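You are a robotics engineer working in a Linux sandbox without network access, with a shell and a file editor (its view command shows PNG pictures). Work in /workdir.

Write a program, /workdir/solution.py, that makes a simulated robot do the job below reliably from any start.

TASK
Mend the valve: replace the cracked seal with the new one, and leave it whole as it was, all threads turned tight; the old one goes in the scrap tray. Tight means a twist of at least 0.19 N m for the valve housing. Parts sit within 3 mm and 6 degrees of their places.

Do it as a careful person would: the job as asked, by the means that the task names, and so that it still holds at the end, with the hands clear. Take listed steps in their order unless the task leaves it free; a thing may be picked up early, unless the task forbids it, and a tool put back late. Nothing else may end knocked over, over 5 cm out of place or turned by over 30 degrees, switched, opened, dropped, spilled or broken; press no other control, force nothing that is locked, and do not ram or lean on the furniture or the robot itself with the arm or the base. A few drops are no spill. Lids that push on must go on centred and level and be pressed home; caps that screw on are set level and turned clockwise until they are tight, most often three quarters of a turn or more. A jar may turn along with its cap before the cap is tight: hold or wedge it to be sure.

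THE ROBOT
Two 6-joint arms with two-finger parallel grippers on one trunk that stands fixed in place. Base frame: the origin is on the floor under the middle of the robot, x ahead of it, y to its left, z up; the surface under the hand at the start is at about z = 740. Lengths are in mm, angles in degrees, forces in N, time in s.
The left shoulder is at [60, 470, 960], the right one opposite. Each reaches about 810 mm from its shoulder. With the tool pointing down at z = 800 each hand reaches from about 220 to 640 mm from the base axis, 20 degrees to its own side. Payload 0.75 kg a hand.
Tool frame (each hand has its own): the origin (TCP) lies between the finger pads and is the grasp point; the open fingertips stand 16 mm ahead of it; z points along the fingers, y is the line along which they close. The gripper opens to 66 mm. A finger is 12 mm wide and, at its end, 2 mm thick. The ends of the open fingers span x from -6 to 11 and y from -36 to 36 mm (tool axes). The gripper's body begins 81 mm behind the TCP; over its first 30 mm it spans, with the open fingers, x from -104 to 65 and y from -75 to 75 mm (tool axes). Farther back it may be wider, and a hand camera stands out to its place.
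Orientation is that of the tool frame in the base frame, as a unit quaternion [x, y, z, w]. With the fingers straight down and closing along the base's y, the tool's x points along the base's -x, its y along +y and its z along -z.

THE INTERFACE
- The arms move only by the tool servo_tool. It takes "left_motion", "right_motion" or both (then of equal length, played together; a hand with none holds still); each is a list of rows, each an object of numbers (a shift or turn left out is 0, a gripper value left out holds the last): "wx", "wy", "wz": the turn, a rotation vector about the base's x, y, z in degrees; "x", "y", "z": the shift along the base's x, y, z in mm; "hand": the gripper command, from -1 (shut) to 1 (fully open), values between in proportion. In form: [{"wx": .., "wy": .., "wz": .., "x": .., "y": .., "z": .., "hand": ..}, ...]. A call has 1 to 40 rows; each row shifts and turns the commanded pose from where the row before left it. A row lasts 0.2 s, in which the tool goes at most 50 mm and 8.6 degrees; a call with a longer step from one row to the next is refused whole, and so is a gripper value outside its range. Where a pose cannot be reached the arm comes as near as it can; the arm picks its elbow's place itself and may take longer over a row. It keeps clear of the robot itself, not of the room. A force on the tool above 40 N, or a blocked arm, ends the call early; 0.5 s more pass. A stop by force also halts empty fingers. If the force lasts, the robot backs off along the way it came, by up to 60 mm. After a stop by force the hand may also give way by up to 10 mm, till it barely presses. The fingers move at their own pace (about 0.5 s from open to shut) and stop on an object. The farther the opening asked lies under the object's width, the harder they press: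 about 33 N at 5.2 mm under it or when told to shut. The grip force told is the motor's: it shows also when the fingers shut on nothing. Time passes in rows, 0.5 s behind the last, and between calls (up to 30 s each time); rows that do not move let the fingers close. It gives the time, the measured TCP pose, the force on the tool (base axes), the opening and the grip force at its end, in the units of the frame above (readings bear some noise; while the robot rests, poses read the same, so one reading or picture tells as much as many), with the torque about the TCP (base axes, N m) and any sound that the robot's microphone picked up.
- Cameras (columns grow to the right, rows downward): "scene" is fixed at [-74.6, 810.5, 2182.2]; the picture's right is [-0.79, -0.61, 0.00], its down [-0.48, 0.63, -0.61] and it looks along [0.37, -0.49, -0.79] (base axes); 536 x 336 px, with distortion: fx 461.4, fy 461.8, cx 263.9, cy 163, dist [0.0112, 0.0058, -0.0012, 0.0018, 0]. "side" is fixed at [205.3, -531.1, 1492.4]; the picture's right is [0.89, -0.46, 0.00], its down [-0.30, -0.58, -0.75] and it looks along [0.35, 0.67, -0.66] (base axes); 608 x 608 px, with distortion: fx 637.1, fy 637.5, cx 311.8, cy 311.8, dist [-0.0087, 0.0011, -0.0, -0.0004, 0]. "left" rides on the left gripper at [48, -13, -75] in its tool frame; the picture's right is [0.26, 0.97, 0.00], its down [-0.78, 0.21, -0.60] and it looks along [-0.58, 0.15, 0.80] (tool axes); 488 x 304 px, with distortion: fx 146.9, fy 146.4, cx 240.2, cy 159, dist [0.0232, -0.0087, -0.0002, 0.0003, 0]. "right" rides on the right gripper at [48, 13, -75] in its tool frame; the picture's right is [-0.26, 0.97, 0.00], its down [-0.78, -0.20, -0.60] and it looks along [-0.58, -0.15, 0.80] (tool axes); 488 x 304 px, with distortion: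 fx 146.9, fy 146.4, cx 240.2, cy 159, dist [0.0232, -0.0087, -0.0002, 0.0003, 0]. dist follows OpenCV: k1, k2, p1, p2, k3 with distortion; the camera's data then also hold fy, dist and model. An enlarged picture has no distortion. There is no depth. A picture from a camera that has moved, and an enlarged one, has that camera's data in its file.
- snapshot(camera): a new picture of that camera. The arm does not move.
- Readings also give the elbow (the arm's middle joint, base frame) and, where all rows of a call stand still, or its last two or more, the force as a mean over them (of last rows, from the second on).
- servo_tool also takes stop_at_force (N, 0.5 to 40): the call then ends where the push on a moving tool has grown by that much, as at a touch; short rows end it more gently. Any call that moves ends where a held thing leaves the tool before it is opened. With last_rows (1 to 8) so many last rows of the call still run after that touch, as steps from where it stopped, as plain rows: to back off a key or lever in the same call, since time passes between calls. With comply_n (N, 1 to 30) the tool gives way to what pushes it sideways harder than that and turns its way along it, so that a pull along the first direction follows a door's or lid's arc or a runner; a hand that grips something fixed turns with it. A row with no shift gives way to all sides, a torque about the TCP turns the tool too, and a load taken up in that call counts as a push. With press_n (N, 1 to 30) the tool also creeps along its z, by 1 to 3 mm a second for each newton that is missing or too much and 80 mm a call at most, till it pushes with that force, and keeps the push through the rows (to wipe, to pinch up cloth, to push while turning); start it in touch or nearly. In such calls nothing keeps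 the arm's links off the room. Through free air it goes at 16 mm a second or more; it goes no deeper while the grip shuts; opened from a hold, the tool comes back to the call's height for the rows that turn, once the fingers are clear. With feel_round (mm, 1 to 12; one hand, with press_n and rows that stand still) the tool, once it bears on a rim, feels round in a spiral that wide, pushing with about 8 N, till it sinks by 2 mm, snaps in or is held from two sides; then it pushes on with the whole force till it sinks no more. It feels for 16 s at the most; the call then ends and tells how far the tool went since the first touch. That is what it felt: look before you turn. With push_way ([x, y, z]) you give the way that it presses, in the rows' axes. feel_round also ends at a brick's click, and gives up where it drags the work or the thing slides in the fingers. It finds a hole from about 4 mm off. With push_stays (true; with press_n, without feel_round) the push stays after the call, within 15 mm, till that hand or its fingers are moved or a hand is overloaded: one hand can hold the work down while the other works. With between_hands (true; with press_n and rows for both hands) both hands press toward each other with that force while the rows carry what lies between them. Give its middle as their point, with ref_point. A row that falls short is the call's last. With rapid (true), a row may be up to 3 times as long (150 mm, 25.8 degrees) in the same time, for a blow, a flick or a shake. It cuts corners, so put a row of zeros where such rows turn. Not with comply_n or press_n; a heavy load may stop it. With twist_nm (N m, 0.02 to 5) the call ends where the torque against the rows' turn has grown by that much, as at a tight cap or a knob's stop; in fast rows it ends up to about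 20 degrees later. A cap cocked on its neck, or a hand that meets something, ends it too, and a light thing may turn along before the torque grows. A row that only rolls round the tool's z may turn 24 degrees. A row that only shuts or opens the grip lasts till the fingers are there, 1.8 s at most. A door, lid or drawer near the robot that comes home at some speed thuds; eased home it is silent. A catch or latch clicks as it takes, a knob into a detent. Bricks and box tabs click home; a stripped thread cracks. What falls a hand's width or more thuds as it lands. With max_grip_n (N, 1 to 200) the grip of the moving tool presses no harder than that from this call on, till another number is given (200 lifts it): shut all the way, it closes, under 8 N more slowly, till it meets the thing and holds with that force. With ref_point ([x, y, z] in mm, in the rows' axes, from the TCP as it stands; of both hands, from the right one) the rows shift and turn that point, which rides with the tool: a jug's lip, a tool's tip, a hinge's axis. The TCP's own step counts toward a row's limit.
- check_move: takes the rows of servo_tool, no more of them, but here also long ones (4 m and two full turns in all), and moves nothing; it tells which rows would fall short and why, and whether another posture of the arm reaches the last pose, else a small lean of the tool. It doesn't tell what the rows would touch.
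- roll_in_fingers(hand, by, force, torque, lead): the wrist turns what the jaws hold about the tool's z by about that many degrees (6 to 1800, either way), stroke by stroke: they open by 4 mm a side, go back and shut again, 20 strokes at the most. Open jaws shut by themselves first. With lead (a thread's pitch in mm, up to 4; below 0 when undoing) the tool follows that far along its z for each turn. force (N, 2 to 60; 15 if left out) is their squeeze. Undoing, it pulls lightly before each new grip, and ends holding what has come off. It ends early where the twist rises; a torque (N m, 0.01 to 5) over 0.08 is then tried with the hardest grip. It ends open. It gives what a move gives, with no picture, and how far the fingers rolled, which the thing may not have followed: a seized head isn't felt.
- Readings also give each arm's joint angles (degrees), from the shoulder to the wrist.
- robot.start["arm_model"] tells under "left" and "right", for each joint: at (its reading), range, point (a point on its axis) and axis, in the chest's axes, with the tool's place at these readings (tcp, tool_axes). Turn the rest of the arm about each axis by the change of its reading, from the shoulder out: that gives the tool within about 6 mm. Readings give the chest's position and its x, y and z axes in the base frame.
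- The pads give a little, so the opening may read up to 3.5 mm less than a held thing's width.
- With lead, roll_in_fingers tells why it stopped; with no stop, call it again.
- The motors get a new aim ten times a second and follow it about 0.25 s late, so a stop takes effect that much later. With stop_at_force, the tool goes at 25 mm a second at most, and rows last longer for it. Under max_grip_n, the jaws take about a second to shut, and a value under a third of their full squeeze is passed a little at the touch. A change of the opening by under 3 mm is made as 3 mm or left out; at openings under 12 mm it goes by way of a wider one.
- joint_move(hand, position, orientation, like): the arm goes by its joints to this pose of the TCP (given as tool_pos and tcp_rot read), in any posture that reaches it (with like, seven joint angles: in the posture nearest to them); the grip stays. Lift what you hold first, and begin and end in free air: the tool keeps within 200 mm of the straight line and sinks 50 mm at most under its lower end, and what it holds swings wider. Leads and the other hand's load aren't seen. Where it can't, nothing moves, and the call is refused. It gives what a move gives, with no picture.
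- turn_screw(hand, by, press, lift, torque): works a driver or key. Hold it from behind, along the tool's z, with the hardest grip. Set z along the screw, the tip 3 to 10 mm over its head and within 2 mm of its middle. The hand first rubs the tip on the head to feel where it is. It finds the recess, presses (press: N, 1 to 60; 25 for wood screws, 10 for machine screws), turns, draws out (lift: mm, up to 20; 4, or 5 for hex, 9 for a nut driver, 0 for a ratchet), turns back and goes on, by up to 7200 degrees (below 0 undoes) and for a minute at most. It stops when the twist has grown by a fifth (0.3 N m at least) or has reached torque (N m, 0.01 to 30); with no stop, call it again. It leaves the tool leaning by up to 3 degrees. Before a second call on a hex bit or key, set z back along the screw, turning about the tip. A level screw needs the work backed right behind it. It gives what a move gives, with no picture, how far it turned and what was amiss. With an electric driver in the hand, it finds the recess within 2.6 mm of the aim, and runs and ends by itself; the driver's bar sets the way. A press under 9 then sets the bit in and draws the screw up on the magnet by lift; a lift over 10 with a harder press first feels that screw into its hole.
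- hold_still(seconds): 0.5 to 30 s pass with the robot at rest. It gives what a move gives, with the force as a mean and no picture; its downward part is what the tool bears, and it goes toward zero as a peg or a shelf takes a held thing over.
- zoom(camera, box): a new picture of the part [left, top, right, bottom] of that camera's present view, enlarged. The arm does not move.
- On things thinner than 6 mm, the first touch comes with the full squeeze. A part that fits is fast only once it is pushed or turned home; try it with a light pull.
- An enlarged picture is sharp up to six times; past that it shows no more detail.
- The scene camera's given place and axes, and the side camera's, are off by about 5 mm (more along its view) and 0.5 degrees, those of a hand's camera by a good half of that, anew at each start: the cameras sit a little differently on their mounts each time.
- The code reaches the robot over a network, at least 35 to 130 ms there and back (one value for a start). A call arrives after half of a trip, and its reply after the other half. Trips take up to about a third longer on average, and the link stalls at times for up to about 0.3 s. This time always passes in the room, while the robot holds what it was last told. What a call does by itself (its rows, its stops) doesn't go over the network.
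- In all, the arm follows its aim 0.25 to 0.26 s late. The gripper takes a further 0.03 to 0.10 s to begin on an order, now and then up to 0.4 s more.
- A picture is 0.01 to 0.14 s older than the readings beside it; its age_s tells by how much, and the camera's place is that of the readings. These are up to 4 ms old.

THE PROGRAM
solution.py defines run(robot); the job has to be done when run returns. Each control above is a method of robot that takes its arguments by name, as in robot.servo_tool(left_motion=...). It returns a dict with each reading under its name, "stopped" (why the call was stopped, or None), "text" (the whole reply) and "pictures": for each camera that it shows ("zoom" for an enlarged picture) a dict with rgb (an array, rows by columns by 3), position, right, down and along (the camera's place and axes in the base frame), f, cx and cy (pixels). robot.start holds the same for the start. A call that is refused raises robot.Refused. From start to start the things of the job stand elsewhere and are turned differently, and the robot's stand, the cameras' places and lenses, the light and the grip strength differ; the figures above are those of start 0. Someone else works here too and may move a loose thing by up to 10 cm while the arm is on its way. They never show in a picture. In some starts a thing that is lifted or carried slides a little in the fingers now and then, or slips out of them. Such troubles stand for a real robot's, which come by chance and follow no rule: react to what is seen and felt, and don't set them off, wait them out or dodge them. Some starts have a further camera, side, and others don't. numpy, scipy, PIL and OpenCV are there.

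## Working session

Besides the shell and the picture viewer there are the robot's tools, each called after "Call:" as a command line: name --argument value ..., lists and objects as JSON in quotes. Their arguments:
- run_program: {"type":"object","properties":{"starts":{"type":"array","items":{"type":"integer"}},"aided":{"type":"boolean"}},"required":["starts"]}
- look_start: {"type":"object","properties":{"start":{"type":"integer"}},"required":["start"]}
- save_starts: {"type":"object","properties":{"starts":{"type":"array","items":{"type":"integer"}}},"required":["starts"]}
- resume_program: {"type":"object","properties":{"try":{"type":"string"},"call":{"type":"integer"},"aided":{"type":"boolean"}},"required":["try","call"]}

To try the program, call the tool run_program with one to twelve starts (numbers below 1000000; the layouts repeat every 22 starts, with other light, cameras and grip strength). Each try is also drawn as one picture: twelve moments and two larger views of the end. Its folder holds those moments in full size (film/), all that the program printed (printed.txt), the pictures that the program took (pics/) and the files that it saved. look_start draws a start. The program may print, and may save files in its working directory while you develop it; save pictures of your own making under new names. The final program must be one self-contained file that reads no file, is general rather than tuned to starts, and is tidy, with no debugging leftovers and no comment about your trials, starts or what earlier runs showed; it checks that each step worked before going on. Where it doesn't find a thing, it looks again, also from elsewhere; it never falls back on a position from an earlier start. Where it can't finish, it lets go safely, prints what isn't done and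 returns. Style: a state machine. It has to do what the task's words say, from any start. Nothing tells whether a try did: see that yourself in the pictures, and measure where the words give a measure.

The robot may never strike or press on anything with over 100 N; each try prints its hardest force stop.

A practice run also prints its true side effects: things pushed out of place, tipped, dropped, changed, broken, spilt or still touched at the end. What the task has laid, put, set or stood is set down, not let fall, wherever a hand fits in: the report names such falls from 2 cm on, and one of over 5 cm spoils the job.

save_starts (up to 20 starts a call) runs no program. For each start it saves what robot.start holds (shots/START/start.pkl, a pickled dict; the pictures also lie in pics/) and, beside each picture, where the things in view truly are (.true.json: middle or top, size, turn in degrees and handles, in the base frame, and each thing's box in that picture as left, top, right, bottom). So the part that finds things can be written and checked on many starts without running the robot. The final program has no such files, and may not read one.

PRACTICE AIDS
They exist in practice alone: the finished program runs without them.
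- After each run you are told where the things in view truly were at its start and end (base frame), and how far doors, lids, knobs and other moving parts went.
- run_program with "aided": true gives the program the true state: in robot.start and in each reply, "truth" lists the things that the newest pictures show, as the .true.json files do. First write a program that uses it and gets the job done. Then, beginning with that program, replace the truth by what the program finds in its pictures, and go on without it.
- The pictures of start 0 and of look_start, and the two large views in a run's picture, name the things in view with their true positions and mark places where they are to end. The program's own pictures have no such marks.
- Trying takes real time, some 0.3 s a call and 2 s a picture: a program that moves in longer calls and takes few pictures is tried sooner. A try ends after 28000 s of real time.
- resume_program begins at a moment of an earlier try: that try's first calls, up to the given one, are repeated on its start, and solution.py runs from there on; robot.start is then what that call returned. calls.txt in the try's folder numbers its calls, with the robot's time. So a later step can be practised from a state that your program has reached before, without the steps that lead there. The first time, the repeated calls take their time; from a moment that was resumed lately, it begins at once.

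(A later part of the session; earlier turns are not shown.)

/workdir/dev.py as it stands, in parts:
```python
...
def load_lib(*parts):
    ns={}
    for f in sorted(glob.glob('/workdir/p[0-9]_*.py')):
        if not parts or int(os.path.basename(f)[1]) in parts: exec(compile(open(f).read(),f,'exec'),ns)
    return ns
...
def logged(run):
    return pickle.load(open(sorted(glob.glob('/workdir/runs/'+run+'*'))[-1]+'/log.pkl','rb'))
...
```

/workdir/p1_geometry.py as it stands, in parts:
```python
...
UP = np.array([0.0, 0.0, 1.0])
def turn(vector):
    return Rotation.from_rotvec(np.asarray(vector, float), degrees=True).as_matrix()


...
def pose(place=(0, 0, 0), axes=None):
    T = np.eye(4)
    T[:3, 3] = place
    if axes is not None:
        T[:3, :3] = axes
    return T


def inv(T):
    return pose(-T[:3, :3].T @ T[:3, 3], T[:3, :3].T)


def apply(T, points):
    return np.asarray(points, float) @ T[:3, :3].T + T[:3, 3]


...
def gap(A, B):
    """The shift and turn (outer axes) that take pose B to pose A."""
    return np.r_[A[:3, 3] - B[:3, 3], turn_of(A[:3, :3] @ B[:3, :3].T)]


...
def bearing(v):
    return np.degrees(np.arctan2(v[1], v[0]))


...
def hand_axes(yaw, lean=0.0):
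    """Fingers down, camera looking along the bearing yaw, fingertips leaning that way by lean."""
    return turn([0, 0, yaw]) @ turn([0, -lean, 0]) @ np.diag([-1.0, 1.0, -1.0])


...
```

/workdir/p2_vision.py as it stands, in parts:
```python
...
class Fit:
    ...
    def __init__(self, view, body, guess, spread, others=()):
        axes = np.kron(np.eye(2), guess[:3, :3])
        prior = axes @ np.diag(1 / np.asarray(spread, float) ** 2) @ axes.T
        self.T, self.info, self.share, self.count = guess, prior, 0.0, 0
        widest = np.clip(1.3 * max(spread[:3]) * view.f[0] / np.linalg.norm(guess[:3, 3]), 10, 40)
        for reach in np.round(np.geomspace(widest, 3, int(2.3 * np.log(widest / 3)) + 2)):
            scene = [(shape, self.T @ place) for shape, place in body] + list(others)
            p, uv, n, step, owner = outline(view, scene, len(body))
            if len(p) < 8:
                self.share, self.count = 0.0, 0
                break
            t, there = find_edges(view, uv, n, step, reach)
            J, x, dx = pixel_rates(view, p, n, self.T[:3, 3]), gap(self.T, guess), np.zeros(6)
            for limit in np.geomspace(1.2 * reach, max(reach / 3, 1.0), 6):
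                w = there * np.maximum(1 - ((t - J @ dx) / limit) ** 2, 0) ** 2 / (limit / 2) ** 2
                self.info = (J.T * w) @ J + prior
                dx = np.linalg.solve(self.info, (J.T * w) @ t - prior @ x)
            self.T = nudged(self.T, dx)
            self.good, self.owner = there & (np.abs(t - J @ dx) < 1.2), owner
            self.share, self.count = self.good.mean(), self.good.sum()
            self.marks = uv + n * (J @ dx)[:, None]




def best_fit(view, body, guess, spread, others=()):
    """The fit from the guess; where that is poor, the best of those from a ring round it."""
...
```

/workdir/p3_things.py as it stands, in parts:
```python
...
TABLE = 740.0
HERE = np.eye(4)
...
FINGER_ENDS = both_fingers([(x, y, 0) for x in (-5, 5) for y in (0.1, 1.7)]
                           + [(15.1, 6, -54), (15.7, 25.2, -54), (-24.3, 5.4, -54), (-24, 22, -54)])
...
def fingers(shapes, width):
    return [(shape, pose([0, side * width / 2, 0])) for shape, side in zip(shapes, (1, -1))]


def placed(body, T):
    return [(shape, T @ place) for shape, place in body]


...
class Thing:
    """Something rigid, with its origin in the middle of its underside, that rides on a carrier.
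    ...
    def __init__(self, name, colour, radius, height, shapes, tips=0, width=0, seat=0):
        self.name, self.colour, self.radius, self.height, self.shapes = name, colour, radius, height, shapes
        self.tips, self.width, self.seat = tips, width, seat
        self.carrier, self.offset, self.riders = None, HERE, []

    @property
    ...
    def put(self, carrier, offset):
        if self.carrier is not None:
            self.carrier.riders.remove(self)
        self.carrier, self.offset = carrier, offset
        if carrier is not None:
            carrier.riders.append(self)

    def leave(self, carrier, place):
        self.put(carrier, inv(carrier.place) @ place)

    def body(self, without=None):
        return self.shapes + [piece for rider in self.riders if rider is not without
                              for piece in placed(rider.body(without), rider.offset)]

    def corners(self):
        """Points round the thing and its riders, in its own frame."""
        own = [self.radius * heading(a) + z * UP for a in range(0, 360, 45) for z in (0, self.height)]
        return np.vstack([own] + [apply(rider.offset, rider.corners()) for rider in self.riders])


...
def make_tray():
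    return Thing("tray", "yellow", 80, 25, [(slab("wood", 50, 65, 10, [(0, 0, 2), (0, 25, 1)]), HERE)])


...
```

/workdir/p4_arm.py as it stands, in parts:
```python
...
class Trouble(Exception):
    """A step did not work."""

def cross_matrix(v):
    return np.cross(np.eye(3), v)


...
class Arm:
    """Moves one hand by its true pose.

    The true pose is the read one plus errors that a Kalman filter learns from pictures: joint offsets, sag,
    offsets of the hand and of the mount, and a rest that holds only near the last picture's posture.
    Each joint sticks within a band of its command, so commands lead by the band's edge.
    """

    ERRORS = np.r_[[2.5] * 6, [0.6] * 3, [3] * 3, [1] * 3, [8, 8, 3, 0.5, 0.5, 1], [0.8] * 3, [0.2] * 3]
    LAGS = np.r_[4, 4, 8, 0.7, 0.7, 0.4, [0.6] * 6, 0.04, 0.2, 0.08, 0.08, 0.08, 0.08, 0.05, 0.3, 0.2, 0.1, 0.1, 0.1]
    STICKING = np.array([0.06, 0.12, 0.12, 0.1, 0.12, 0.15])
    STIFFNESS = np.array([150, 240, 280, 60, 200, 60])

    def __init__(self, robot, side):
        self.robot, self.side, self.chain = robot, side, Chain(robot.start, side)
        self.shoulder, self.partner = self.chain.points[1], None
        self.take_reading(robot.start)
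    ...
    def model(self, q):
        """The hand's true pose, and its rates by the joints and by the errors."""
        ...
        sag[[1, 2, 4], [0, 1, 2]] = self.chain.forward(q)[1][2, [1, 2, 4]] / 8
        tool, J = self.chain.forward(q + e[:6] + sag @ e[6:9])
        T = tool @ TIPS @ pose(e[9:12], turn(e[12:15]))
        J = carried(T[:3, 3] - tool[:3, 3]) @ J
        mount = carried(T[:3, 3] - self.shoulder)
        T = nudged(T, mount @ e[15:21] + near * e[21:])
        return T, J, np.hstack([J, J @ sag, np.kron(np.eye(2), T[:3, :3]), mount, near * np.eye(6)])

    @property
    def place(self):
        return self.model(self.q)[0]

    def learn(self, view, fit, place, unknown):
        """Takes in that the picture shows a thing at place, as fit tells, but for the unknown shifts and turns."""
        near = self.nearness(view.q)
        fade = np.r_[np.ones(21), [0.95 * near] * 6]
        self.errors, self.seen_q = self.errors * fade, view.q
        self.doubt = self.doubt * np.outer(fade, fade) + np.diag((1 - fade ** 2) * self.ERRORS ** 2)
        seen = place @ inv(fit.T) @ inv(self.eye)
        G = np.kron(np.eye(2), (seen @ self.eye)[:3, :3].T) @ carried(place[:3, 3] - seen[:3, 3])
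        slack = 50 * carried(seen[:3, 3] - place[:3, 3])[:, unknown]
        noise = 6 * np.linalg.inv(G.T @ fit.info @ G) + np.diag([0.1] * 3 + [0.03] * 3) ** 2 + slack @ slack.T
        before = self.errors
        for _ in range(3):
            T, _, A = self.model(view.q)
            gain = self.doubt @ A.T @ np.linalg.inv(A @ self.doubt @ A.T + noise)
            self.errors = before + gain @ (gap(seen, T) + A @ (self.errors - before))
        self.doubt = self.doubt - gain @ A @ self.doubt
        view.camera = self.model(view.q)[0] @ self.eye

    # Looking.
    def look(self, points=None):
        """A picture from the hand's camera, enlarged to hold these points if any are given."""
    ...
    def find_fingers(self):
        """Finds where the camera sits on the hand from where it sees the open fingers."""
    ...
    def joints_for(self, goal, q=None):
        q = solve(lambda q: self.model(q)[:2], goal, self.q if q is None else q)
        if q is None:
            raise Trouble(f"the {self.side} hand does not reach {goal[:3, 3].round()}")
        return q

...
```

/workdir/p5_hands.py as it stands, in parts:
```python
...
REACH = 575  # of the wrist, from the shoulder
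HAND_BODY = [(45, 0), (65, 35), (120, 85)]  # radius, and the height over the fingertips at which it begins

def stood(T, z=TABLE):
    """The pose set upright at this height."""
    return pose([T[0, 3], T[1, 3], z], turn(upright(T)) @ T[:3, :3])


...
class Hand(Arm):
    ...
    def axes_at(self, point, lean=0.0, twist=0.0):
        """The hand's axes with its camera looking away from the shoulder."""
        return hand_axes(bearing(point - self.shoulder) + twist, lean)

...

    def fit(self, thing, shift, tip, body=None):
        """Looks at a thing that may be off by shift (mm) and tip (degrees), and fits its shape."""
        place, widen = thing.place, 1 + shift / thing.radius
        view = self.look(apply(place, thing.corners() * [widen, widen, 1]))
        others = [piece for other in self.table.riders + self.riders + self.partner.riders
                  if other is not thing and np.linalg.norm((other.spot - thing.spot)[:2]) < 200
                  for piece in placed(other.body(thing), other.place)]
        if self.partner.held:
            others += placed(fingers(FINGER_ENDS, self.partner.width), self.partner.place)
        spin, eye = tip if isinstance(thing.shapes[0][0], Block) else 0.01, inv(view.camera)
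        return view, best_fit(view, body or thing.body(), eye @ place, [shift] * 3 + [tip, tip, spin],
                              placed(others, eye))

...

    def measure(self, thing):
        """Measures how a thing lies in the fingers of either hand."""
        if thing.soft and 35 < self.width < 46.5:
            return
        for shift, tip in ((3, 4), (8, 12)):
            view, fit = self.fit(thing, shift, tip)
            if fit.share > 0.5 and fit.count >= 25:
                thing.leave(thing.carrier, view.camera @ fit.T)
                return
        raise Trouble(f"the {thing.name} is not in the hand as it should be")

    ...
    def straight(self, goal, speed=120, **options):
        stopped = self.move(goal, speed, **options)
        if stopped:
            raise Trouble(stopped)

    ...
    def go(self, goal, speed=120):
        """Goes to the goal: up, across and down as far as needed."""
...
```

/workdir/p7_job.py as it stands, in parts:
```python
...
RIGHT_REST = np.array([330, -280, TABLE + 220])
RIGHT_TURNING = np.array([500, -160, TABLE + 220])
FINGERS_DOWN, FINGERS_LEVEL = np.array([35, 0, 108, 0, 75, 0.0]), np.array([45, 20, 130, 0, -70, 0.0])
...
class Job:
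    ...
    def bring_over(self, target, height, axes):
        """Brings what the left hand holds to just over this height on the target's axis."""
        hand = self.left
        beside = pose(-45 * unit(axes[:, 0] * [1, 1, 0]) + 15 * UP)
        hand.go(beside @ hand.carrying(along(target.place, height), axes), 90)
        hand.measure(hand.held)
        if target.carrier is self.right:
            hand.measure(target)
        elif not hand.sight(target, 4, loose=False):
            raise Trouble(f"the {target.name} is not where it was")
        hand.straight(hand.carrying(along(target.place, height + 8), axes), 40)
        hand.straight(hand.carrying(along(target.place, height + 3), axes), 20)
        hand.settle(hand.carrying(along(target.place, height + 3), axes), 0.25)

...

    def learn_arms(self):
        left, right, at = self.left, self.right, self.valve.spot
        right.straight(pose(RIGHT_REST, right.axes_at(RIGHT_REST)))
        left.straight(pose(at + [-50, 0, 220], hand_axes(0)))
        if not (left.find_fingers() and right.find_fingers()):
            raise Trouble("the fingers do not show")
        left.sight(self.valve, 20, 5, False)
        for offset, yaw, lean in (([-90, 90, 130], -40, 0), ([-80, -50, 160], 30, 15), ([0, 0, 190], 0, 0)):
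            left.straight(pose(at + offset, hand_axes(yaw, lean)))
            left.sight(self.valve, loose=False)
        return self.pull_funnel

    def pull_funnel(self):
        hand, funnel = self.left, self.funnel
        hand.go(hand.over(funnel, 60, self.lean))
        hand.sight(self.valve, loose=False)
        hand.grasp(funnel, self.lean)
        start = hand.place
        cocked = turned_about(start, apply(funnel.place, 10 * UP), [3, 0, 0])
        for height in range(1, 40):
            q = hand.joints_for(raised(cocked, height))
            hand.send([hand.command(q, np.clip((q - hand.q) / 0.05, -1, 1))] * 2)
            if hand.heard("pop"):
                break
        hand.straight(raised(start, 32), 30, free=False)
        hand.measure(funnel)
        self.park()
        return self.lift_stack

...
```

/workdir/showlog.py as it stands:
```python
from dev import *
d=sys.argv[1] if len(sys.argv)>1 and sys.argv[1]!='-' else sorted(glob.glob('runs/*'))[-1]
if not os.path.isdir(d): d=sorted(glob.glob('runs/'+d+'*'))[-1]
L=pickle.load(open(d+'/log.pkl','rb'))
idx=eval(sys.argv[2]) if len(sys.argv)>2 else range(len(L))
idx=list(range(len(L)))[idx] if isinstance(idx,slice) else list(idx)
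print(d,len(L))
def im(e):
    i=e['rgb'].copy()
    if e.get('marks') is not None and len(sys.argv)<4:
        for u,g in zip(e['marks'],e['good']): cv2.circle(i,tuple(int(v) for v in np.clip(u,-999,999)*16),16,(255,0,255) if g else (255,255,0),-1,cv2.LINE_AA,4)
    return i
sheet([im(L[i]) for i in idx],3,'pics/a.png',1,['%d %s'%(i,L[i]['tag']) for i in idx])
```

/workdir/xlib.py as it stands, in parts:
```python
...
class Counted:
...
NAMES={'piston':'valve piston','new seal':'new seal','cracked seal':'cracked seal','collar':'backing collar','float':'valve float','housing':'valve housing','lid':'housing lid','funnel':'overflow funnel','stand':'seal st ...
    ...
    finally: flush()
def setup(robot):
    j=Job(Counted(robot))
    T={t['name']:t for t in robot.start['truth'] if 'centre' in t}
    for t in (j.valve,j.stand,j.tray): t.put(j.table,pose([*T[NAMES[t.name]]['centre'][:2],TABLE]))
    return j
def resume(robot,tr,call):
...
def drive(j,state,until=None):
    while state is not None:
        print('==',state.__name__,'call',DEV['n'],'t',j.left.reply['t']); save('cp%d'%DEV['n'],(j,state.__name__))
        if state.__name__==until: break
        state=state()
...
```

View /workdir/pics/a.png

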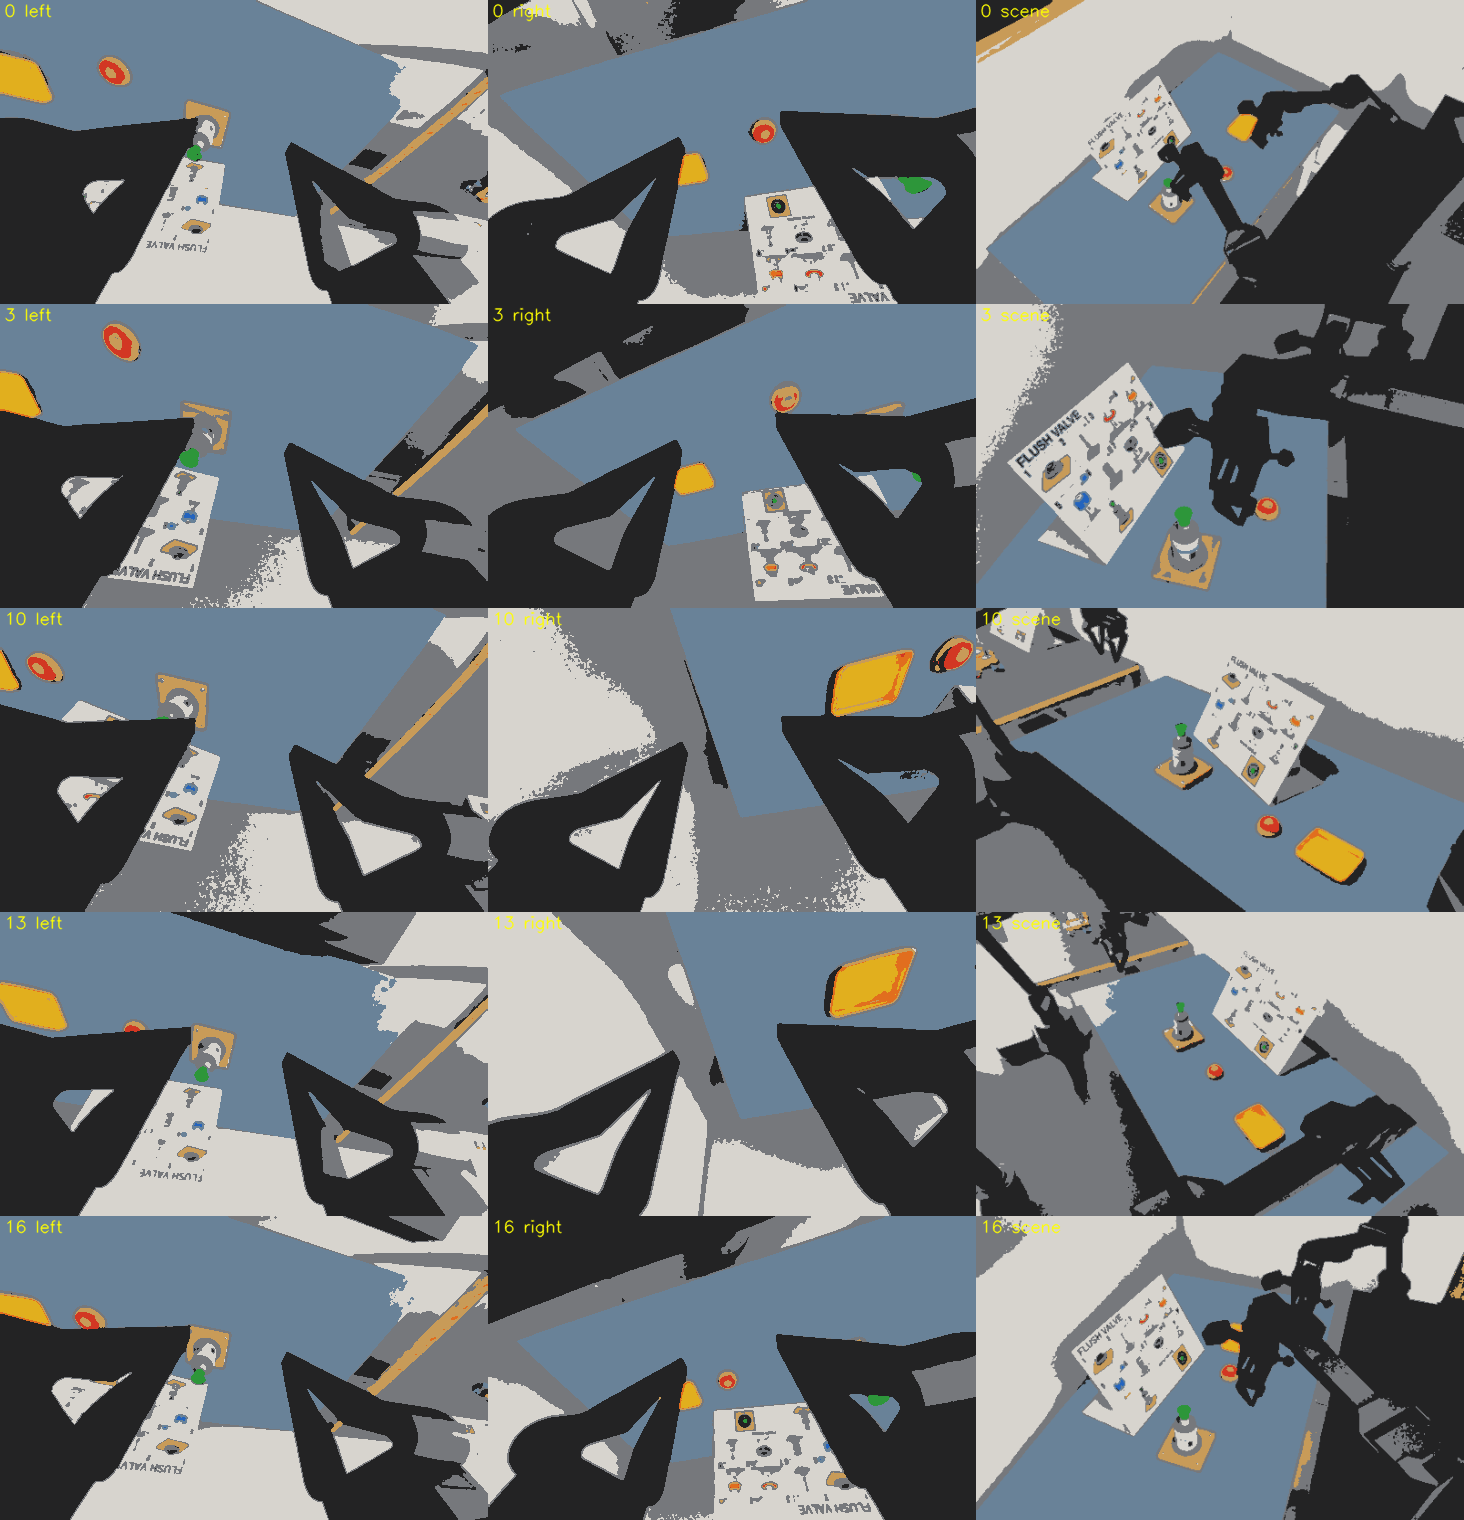

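```bash
cd /workdir && cat > an20.py <<'E'
from dev import *
ns=load_lib(1,2,3); globals().update(ns)
res={}
for s in range(22):
    st=pickle.load(open(f'shots/{s}/start.pkl','rb'))
    for c,p in st['pictures'].items():
        hsv=cv2.cvtColor(cv2.GaussianBlur(p['rgb'],(0,0),0.6).astype(np.float32)/255,cv2.COLOR_RGB2HSV)
        T=json.load(open(f'shots/{s}/pics/000_{c}.true.json'))['things']
        for t in T:
            rng={'new seal':(-25,19),'scrap tray':(33,65),'overflow funnel':(90,170),'seal stand':(22,45)}.get(t['name'])
            if not rng: continue
            l,tp,r,b=np.clip(np.array(t['box'])+[-2,-2,2,2],0,None); x=hsv[tp:b,l:r].reshape(-1,3).copy(); x[:,0]=(x[:,0]+60)%360-60
            k=(x[:,0]>rng[0])&(x[:,0]<rng[1])&(x[:,1]>0.25)&(x[:,2]>0.2)
            if k.sum()>30: res.setdefault((t['name'],c in('left','right')),[]).append(np.median(x[k],0))
        x=hsv.reshape(-1,3); k=(x[:,0]>185)&(x[:,0]<240)&(x[:,1]>0.08)&(x[:,2]>0.25)
        res.setdefault(('table',c in('left','right')),[]).append(np.median(x[k],0))
for k,v in sorted(res.items()): v=np.array(v); print(k,len(v),v.min(0),np.median(v,0),v.max(0))
L=logged('067')
for i in (5,9,13,17,23,28,36,41,46,48):
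    e=L[i]; hsv=cv2.cvtColor(e['rgb'].astype(np.float32)/255,cv2.COLOR_RGB2HSV)
    m=np.zeros(hsv.shape[:2],np.uint8); cv2.fillConvexPoly(m,cv2.convexHull(e['marks'].astype(np.int32)),1); m&=1-e['hidden']
    print(e['tag'],np.percentile(hsv[m>0],[25,50,75],axis=0).T.round(2).tolist(),'bg',np.median(hsv[(m==0)&(e['hidden']==0)],0))
E
python3 an20.py; python3 showlog.py 067 '[26,27,36,48]'
```

```text
runs/067_start3 49Traceback (most recent call last):
  File "/workdir/an20.py", line 12, in <module>
    l,tp,r,b=np.clip(np.array(t['box'])+[-2,-2,2,2],0,None); x=hsv[tp:b,l:r].reshape(-1,3).copy(); x[:,0]=(x[:,0]+60)%360-60
                              ~^^^^^^^
KeyError: 'box'
```

View /workdir/pics/a.png

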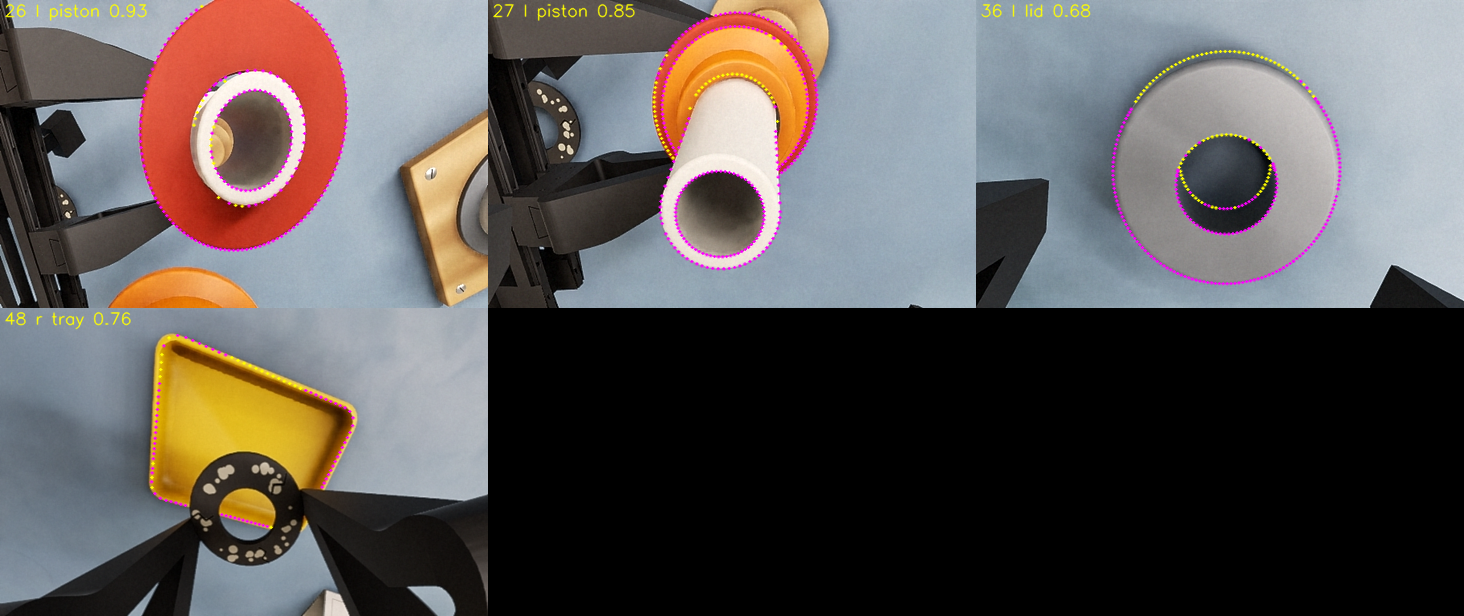

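```bash
cd /workdir && sed -i "s/if not rng: continue/if not rng or 'box' not in t: continue/" an20.py && python3 an20.py
```

```text
('new seal', False) 43 [6.71 0.59 0.39] [9.71 0.77 0.68] [14.55  0.85  0.89]
('new seal', True) 40 [7.83 0.68 0.55] [10.11  0.76  0.7 ] [13.31  0.84  0.84]
('overflow funnel', False) 44 [113.73   0.43   0.26] [123.05   0.56   0.39] [132.66   0.64   0.66]
('overflow funnel', True) 24 [112.57   0.4    0.31] [120.5    0.55   0.42] [133.96   0.6    0.54]
('scrap tray', False) 39 [38.36  0.61  0.58] [42.8   0.9   0.73] [47.58  0.95  0.9 ]
('scrap tray', True) 38 [37.57  0.67  0.6 ] [44.09  0.92  0.74] [49.57  0.96  0.95]
('seal stand', False) 39 [25.14  0.44  0.35] [28.57  0.54  0.5 ] [32.2   0.66  0.73]
('seal stand', True) 38 [24.44  0.44  0.34] [28.95  0.55  0.62] [33.91  0.64  0.78]
('table', False) 44 [188.57   0.1    0.47] [204.74   0.2    0.59] [218.67   0.32   0.81]
('table', True) 44 [189.23   0.09   0.45] [204.58   0.19   0.63] [210.61   0.34   0.83]
l lid 0.66 [[15.0, 30.0, 208.0], [0.02, 0.03, 0.04], [0.5, 0.54, 0.63]] bg [206.4    0.17   0.68]
l float 0.80 [[203.71, 205.71, 211.76], [0.53, 0.61, 0.67], [0.44, 0.79, 0.84]] bg [206.9    0.18   0.71]
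l collar 0.94 [[26.67, 33.33, 37.83], [0.43, 0.75, 0.83], [0.39, 0.82, 0.93]] bg [206.67   0.15   0.69]
l cracked seal 0.88 [[25.71, 30.0, 42.86], [0.2, 0.22, 0.24], [0.24, 0.27, 0.4]] bg [210.     0.19   0.6 ]
l collar 0.92 [[27.13, 34.34, 38.77], [0.36, 0.73, 0.82], [0.43, 0.87, 0.99]] bg [206.4    0.13   0.76]
l float 0.77 [[201.68, 203.48, 211.58], [0.45, 0.56, 0.64], [0.45, 0.84, 0.89]] bg [206.67   0.17   0.75]
l lid 0.68 [[15.0, 30.0, 208.8], [0.02, 0.03, 0.04], [0.51, 0.57, 0.67]] bg [206.25   0.15   0.71]
l funnel 0.98 [[118.54, 120.0, 121.88], [0.5, 0.68, 0.77], [0.29, 0.4, 0.59]] bg [204.71   0.14   0.76]
r cracked seal 0.95 [[24.71, 28.24, 202.5], [0.17, 0.23, 0.25], [0.23, 0.27, 0.44]] bg [211.11   0.16   0.57]
r tray 0.76 [[35.91, 43.33, 46.38], [0.78, 0.85, 0.93], [0.54, 0.8, 0.86]] bg [210.     0.16   0.61]
```

```bash
cd /workdir && mkdir -p old/v067 && cp p*.py xlib.py old/v067/ && python3 - <<'E'
import re
def sub(f,a,b,n=1):
    s=open(f).read(); assert a in s,(f,a); open(f,'w').write(s.replace(a,b,n))
# vision: patches
sub('p2_vision.py','''            self.marks = uv + n * (J @ dx)[:, None]




def best_fit''','''            self.marks = uv + n * (J @ dx)[:, None]


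def best_fit''')
open('p2_vision.py','a').write('''

# The least and the most hue, saturation and brightness (as a share of the picture's) of each colour.
TINTS = dict(red=((-15, 0.5, 0.3), (19, 1, 9)), orange=((19, 0.66, 0.5), (42, 1, 9)),
             yellow=((33, 0.6, 0.4), (58, 1, 9)), green=((95, 0.3, 0.2), (160, 1, 9)),
             blue=((190, 0.45, 0.4), (235, 1, 9)), black=((-60, 0, 0), (300, 1, 0.55)),
             grey=((-60, 0, 0.5), (300, 0.1, 1.1)), white=((-60, 0, 1), (100, 0.2, 9)))


def patches(view, colour, height):
    """The middles and widths of the picture's patches of this colour, taken to lie at this height."""
    hsv = cv2.cvtColor(view.soft, cv2.COLOR_RGB2HSV)
    hsv[..., 0] = (hsv[..., 0] + 60) % 360 - 60
    hsv[..., 2] /= np.percentile(hsv[view.hidden == 0, 2], 60)
    mask = cv2.inRange(hsv, *TINTS[colour]) * (1 - view.hidden)
    mask = cv2.morphologyEx(cv2.morphologyEx(mask, cv2.MORPH_CLOSE, np.ones((3, 3))), cv2.MORPH_OPEN, np.ones((2, 2)))
    eye = view.camera[:3, 3]
    for border in cv2.findContours(mask, cv2.RETR_EXTERNAL, cv2.CHAIN_APPROX_NONE)[0]:
        rays = view.rays(border[:, 0].astype(float)) @ view.camera[:3, :3].T
        if len(rays) >= 16 and rays[:, 2].max() < -0.2:
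            points = eye + rays * (height - eye[2]) / rays[:, 2:]
            middle, sides, _ = cv2.minAreaRect(points[:, :2].astype(np.float32))
            yield np.r_[middle, height], np.sqrt(np.prod(sides))
''')
# things
sub('p3_things.py','''        self.carrier, self.offset, self.riders = None, HERE, []
''','''        self.carrier, self.offset, self.riders, self.fixed = None, HERE, [], False
''')
sub('p3_things.py','''    @property
    def top(self):''','''    @property
    def round(self):
        return isinstance(self.shapes[0][0], Turned)

    @property
    def top(self):''')
# arm: gating
sub('p4_arm.py','''    def learn(self, view, fit, place, unknown):
        """Takes in that the picture shows a thing at place, as fit tells, but for the unknown shifts and turns."""
''','''    def learn(self, view, fit, place, unknown):
        """Takes in that the picture shows a thing at place, as fit tells, but for the unknown shifts and turns.

        Tells whether that is believable; if it is not, nothing is learnt.
        """
''')
sub('p4_arm.py','''            gain = self.doubt @ A.T @ np.linalg.inv(A @ self.doubt @ A.T + noise)
            self.errors = before + gain @ (gap(seen, T) + A @ (self.errors - before))
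        self.doubt = self.doubt - gain @ A @ self.doubt
        view.camera = self.model(view.q)[0] @ self.eye
''','''            weight, news = np.linalg.inv(A @ self.doubt @ A.T + noise), gap(seen, T) + A @ (self.errors - before)
            gain = self.doubt @ A.T @ weight
            self.errors = before + gain @ news
        self.surprise = news @ weight @ news
        if self.surprise > 60:
            self.errors = before
            return False
        self.doubt = self.doubt - gain @ A @ self.doubt
        view.camera = self.model(view.q)[0] @ self.eye
        return True
''')
sub('p4_arm.py','[8, 8, 3, 0.5, 0.5, 1]','[12, 12, 3, 0.5, 0.5, 2]')
s=open('p5_hands.py').read()
a=s.index('    def fit(self'); b=s.index('    def measure(')
s=s[:a]+'''    def fit(self, thing, shift, tip, body=None, guess=None):
        """Looks at a thing that may be off by shift (mm) and tip (degrees), and fits its shape.

        With a guess, the thing is expected there instead of at its place, and turned any way.
        """
        place, widen = thing.place if guess is None else guess, 1 + shift / thing.radius
        view = self.look(apply(place, thing.corners() * [widen, widen, 1]))
        others = [piece for other in self.table.riders + self.riders + self.partner.riders
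                  if other is not thing and np.linalg.norm((other.spot - place[:3, 3])[:2]) < 200
                  for piece in placed(other.body(thing), other.place)]
        if self.partner.held:
            others += placed(fingers(FINGER_ENDS, self.partner.width), self.partner.place)
        eye, spread = inv(view.camera), [shift] * 3 + [tip, tip, 0.01 if thing.round else 2 * tip]
        spins = [0] if guess is None or thing.round or thing.fixed else range(0, 180, 15)
        fits = [best_fit(view, body or thing.body(), eye @ place @ pose(axes=turn(spin * UP)), spread,
                         placed(others, eye)) for spin in spins]
        return view, max(fits, key=lambda fit: fit.share * fit.count)

    def sight(self, thing, shift=5, tip=1.5, guess=None):
        """Looks at a thing that stands on the table, and learns from it where it and the hand are."""
        view, fit = self.fit(thing, shift, tip, guess=guess)
        if fit.share < 0.55 or fit.count < 25:
            return False
        if thing.fixed:
            return self.learn(view, fit, thing.place, [])
        floor = (thing.place if guess is None else guess)[2, 3]
        if not self.learn(view, fit, stood(view.camera @ fit.T, floor), [0, 1, 5]):
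            return False
        thing.leave(thing.carrier if guess is None else self.table, stood(view.camera @ fit.T, floor))
        return True

    def outlook(self, point, distance, lean=0.0):
        """A pose from which the camera sees the point past the fingers."""
        axes = self.axes_at(point, lean)
        while np.linalg.norm(point - (distance + 200) * axes[:, 2] - 40 * axes[:, 0] - self.shoulder) > REACH - 20:
            lean += 5
            axes = self.axes_at(point, lean)
            if lean > 60:
                raise Trouble(f"the {self.side} hand cannot look at {point.round()}")
        return pose(point - distance * axes[:, 2] - 40 * axes[:, 0], axes)

    def spot_out(self, thing, mark):
        """Looks for the colour of the mark, a part of the thing, and tries the likeliest patches."""
        height = (inv(thing.place) @ mark.place)[2, 3] + 0.8 * mark.height
        found = [(abs(np.log(width / 1.8 / mark.radius + 1e-6)), point - height * UP)
                 for point, width in patches(self.look(), mark.colour, TABLE + height)
                 if (BENCH[0] < point[:2]).all() and (point[:2] < BENCH[1]).all()]
        return any(self.sight(thing, 7, 4, pose(spot, thing.place[:3, :3] if thing.fixed else None))
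                   for misfit, spot in sorted(found, key=lambda f: f[0])[:4] if misfit < 0.7)

    def search(self, thing, mark, around):
        """Looks for a thing, first around a point and then from ever farther off."""
        for dx, dy in ((0, 0), (-110, 0), (0, 130), (0, -130), (90, 0), (-110, 200), (-110, -200)):
            point = np.r_[np.clip(around[:2] + [dx, dy], BENCH[0] + 60, BENCH[1] - 120), TABLE]
            try:
                self.go(self.outlook(point, 300, 10))
            except OutOfReach:
                continue
            if self.spot_out(thing, mark):
                return True
        return False

'''+s[b:]
s=s.replace('raise Trouble(f"the {self.side} hand cannot','raise OutOfReach(f"the {self.side} hand cannot').replace('raise Trouble(f"the {self.side} hand does not reach','raise OutOfReach(f"the {self.side} hand does not reach')
s=s.replace("HAND_BODY = ","BENCH = np.array([[240, -500], [720, 700]])  # the corners of the part of the table that the hands can use\nHAND_BODY = ",1)
open('p5_hands.py','w').write(s)
sub('p4_arm.py','raise Trouble(f"the {self.side} hand does not reach','raise OutOfReach(f"the {self.side} hand does not reach')
sub('p4_arm.py','''def cross_matrix''','''class OutOfReach(Trouble):
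    """A pose is beyond the arm."""


def cross_matrix''')
s=open('p7_job.py').read()
s=s.replace(', loose=False','')
a=s.index('    def learn_arms'); b=s.index('    def pull_funnel')
s=s[:a]+'''    def find_valve(self):
        left, right, valve = self.left, self.right, self.valve
        right.straight(pose(RIGHT_REST, right.axes_at(RIGHT_REST)))
        left.straight(left.outlook(LEFT_FRONT, 330, 20))
        if not (left.find_fingers() and right.find_fingers()):
            raise Trouble("the fingers do not show")
        if not left.search(valve, self.funnel, LEFT_FRONT):
            raise Trouble("the valve is not found")
        at = valve.spot
        for offset, yaw, lean in (([-50, 0, 220], 0, 0), ([-90, 90, 130], -40, 0), ([-80, -50, 160], 30, 15),
                                  ([0, 0, 190], 0, self.lean)):
            left.straight(pose(at + offset, hand_axes(yaw, lean)))
            if not left.sight(valve, 10, 3):
                raise Trouble("the valve does not show from near by")
            valve.fixed, at = True, valve.spot
        return self.find_rest

    def find_rest(self):
        left, right, valve = self.left, self.right, self.valve
        if not left.search(self.stand, self.new, MIDDLE):
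            raise Trouble("the new seal is not found")
        left.go(pose(LEFT_REST, left.axes_at(LEFT_REST)))
        for place, lean in (([380, -80, TABLE + 260], 40), ([340, 0, TABLE + 150], 60)):
            right.go(pose(place, hand_axes(bearing(valve.spot - place), lean)))
            right.spot_out(valve, self.funnel)
        if not right.search(self.tray, self.tray, RIGHT_FRONT):
            raise Trouble("the scrap tray is not found")
        right.go(pose(RIGHT_REST, right.axes_at(RIGHT_REST)))
        return self.pull_funnel

'''+s[b:]
s=s.replace("RIGHT_TURNING =","LEFT_REST = np.array([300, 450, TABLE + 220])\nLEFT_FRONT, MIDDLE, RIGHT_FRONT = (np.array([500, y, TABLE]) for y in (280, 20, -220))\nRIGHT_TURNING =",1)
open('p7_job.py','w').write(s)
sub('p3_things.py','Thing("tray", "yellow", 80, 25,','Thing("tray", "yellow", 78, 25,')
sub('xlib.py',"def setup(robot):\n    j=Job(Counted(robot))\n    T={t['name']:t for t in robot.start['truth'] if 'centre' in t}\n    for t in (j.valve,j.stand,j.tray): t.put(j.table,pose([*T[NAMES[t.name]]['centre'][:2],TABLE]))\n    return j","def setup(robot): return Job(Counted(robot))\n_learn=Arm.learn\ndef logged_learn(self,*a):\n    r=_learn(self,*a)\n    if self.surprise>20 or not r: print('   surprise %.0f'%self.surprise,r)\n    return r\nArm.learn=logged_learn")
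E
cat > exp.py <<'E'
def test(robot):
    j=setup(robot); drive(j,j.find_valve,'pull_funnel')
    print('L',j.left.errors[:21].round(1)); print('R',j.right.errors[:21].round(1))
    for t in (j.valve,j.stand,j.tray): print(t.name,t.spot.round(1),'%.1f'%bearing(t.place[:3,0]))
E
sh mk.sh; python3 -c "import solution"
```

```text
(no output)
```

Call:
run_program --starts '[16,15]' --aided true

```text
start 16: the program crashed; ended at 48 s after 23 calls; force stops 0; side effects: none; picture: runs/068_start16/film.png
truly, at the start (base frame, mm): valve piston middle [520.0, 210.0, 822.0], turned -90.0 degrees; new seal middle [498.0, -105.0, 762.0], turned -60.0 degrees; valve housing middle [520.0, 210.0, 804.0], turned -90.0 degrees; housing lid middle [520.0, 210.0, 845.0], turned -90.0 degrees; overflow funnel middle [520.0, 210.0, 884.0], turned -90.0 degrees; cracked seal middle [520.0, 210.0, 789.0], turned -90.0 degrees; scrap top [520.0, -280.0, 744.0], turned -90.0 degrees; seal stand middle [498.0, -105.0, 753.0], turned -60.0 degrees
truly, at the end (base frame, mm): valve piston middle [520.0, 210.0, 822.0], turned -90.0 degrees; new seal middle [498.0, -105.0, 762.0], turned -60.0 degrees; backing collar middle [520.0, 210.0, 799.0], turned -90.0 degrees; valve housing middle [520.0, 210.0, 804.0], turned -90.0 degrees; housing lid middle [520.0, 210.0, 845.0], turned -90.0 degrees; overflow funnel middle [520.0, 210.0, 884.0], turned -90.0 degrees; cracked seal middle [520.0, 210.0, 789.0], turned -90.0 degrees; scrap top [520.0, -280.0, 744.0], turned -90.0 degrees; seal stand middle [498.0, -105.0, 753.0], turned -60.0 degrees; scrap tray middle [520.0, -280.0, 752.0], turned -90.0 degrees; leaflet middle [744.0, 4.0, 873.0], turned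 -98.0 degrees
== find_valve call 0 t 0.0
   #0 l valve 0.96 n322 [516.7 197.3 742.1  -2.4   1.3] err [ -1.9 -10.    2.1] tilt 2.7/0
   #1 l valve 0.94 n373 [-3.2  2.3  0.3  0.2  0.2] err [0.3 3.2 0.3] tilt 0.3/0
   #2 l valve 0.92 n308 [2.4 1.  0.8 0.3 0. ] err [5.2 3.  0.8] tilt 0.3/0
   #3 l valve 0.91 n316 [-3.3  0.8 -0.  -0.4  0.2] err [-0.5  3.6 -0. ] tilt 0.4/0
   #4 l valve 0.96 n326 [-0.8 -0.3 -0.2 -0.  -0.1] err [ 1.7  2.1 -0.2] tilt 0.1/0
== find_rest call 15 t 30.6
   #5 l stand 0.87 n170 [ 508.9 -104.7  740.1   -0.6   -0.4] err [10.8  0.4  0.6] tilt 0.7/0
   #6 r valve 0.88 n307 [-1.7 -4.1 -6.8 -2.3 -2.2] err [-1.4  0.9 -6.9] tilt 3.2/0
   ! call 23 servo_tool   REACH
Traceback (most recent call last):
  File "solution.py", line 1371, in run
    try: test(robot)
         ~~~~^^^^^^^
  File "solution.py", line 1404, in test
    j=setup(robot); drive(j,j.find_valve,'pull_funnel')
                    ~~~~~^^^^^^^^^^^^^^^^^^^^^^^^^^^^^^
  File "solution.py", line 1387, in drive
    state=state()
  File "solution.py", line 1150, in find_rest
    right.go(pose(place, hand_axes(bearing(valve.spot - place), lean)))
    ~~~~~~~~^^^^^^^^^^^^^^^^^^^^^^^^^^^^^^^^^^^^^^^^^^^^^^^^^^^^^^^^^^^
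  File "solution.py", line 987, in go
    self.straight(goal, speed)
    ~~~~~~~~~~~~~^^^^^^^^^^^^^
  File "solution.py", line 965, in straight
    raise Trouble(stopped)
<run_path>.Trouble: out of reach

start 15: the program crashed; ended at 50 s after 23 calls; force stops 0; side effects: none; picture: runs/068_start15/film.png
truly, at the start (base frame, mm): valve piston middle [570.0, 310.0, 822.0], turned -90.0 degrees; new seal middle [603.0, 35.0, 762.0], turned -88.0 degrees; valve housing middle [570.0, 310.0, 804.0], turned -90.0 degrees; housing lid middle [570.0, 310.0, 845.0], turned -90.0 degrees; overflow funnel middle [570.0, 310.0, 884.0], turned -90.0 degrees; cracked seal middle [570.0, 310.0, 789.0], turned -90.0 degrees; scrap top [570.0, -180.0, 744.0], turned -90.0 degrees; seal stand middle [603.0, 35.0, 753.0], turned -88.0 degrees
truly, at the end (base frame, mm): valve piston middle [570.0, 310.0, 822.0], turned -90.0 degrees; new seal middle [603.0, 35.0, 762.0], turned -88.0 degrees; backing collar middle [570.0, 310.0, 799.0], turned -90.0 degrees; valve housing middle [570.0, 310.0, 804.0], turned -90.0 degrees; housing lid middle [570.0, 310.0, 845.0], turned -90.0 degrees; overflow funnel middle [570.0, 310.0, 884.0], turned -90.0 degrees; cracked seal middle [570.0, 310.0, 789.0], turned -90.0 degrees; scrap top [570.0, -180.0, 744.0], turned -90.0 degrees; scrap tray middle [570.0, -180.0, 752.0], turned -90.0 degrees; seal stand middle [603.0, 35.0, 753.0], turned -88.0 degrees
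== find_valve call 0 t 0.0
   #0 l valve 0.96 n344 [555.5 329.7 734.2   2.    2.8] err [-11.4  17.5  -5.9] tilt 3.4/0
   #1 l valve 0.95 n369 [ 3.3  0.9  0.9  0.9 -0.4] err [11.3  6.5  0.8] tilt 1.0/0
   #2 l valve 0.96 n321 [2.  1.5 0.4 0.4 0.1] err [13.8  2.8  0.4] tilt 0.4/0
   #3 l valve 0.93 n321 [-2.9  0.8 -0.6 -0.2  0.4] err [ 9.2  2.6 -0.6] tilt 0.4/0
   #4 l valve 0.95 n312 [-1.2 -0.8 -0.6  0.  -0.1] err [10.2  0.8 -0.6] tilt 0.1/0
== find_rest call 15 t 31.3
   #5 l stand 0.86 n170 [621.1  37.5 739.7  -0.3  -0.2] err [18.1  2.6  0.2] tilt 0.3/0
   #6 r valve 0.12 n44 [-90.6 -96.1   1.4  -5.7   5. ] err [-73.4 -88.    0.8] tilt 7.6/0
   ! call 23 servo_tool   REACH
Traceback (most recent call last):
  File "solution.py", line 1371, in run
    try: test(robot)
         ~~~~^^^^^^^
  File "solution.py", line 1404, in test
    j=setup(robot); drive(j,j.find_valve,'pull_funnel')
                    ~~~~~^^^^^^^^^^^^^^^^^^^^^^^^^^^^^^
  File "solution.py", line 1387, in drive
    state=state()
  File "solution.py", line 1150, in find_rest
    right.go(pose(place, hand_axes(bearing(valve.spot - place), lean)))
    ~~~~~~~~^^^^^^^^^^^^^^^^^^^^^^^^^^^^^^^^^^^^^^^^^^^^^^^^^^^^^^^^^^^
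  File "solution.py", line 987, in go
    self.straight(goal, speed)
    ~~~~~~~~~~~~~^^^^^^^^^^^^^
  File "solution.py", line 965, in straight
    raise Trouble(stopped)
<run_path>.Trouble: out of reach
```

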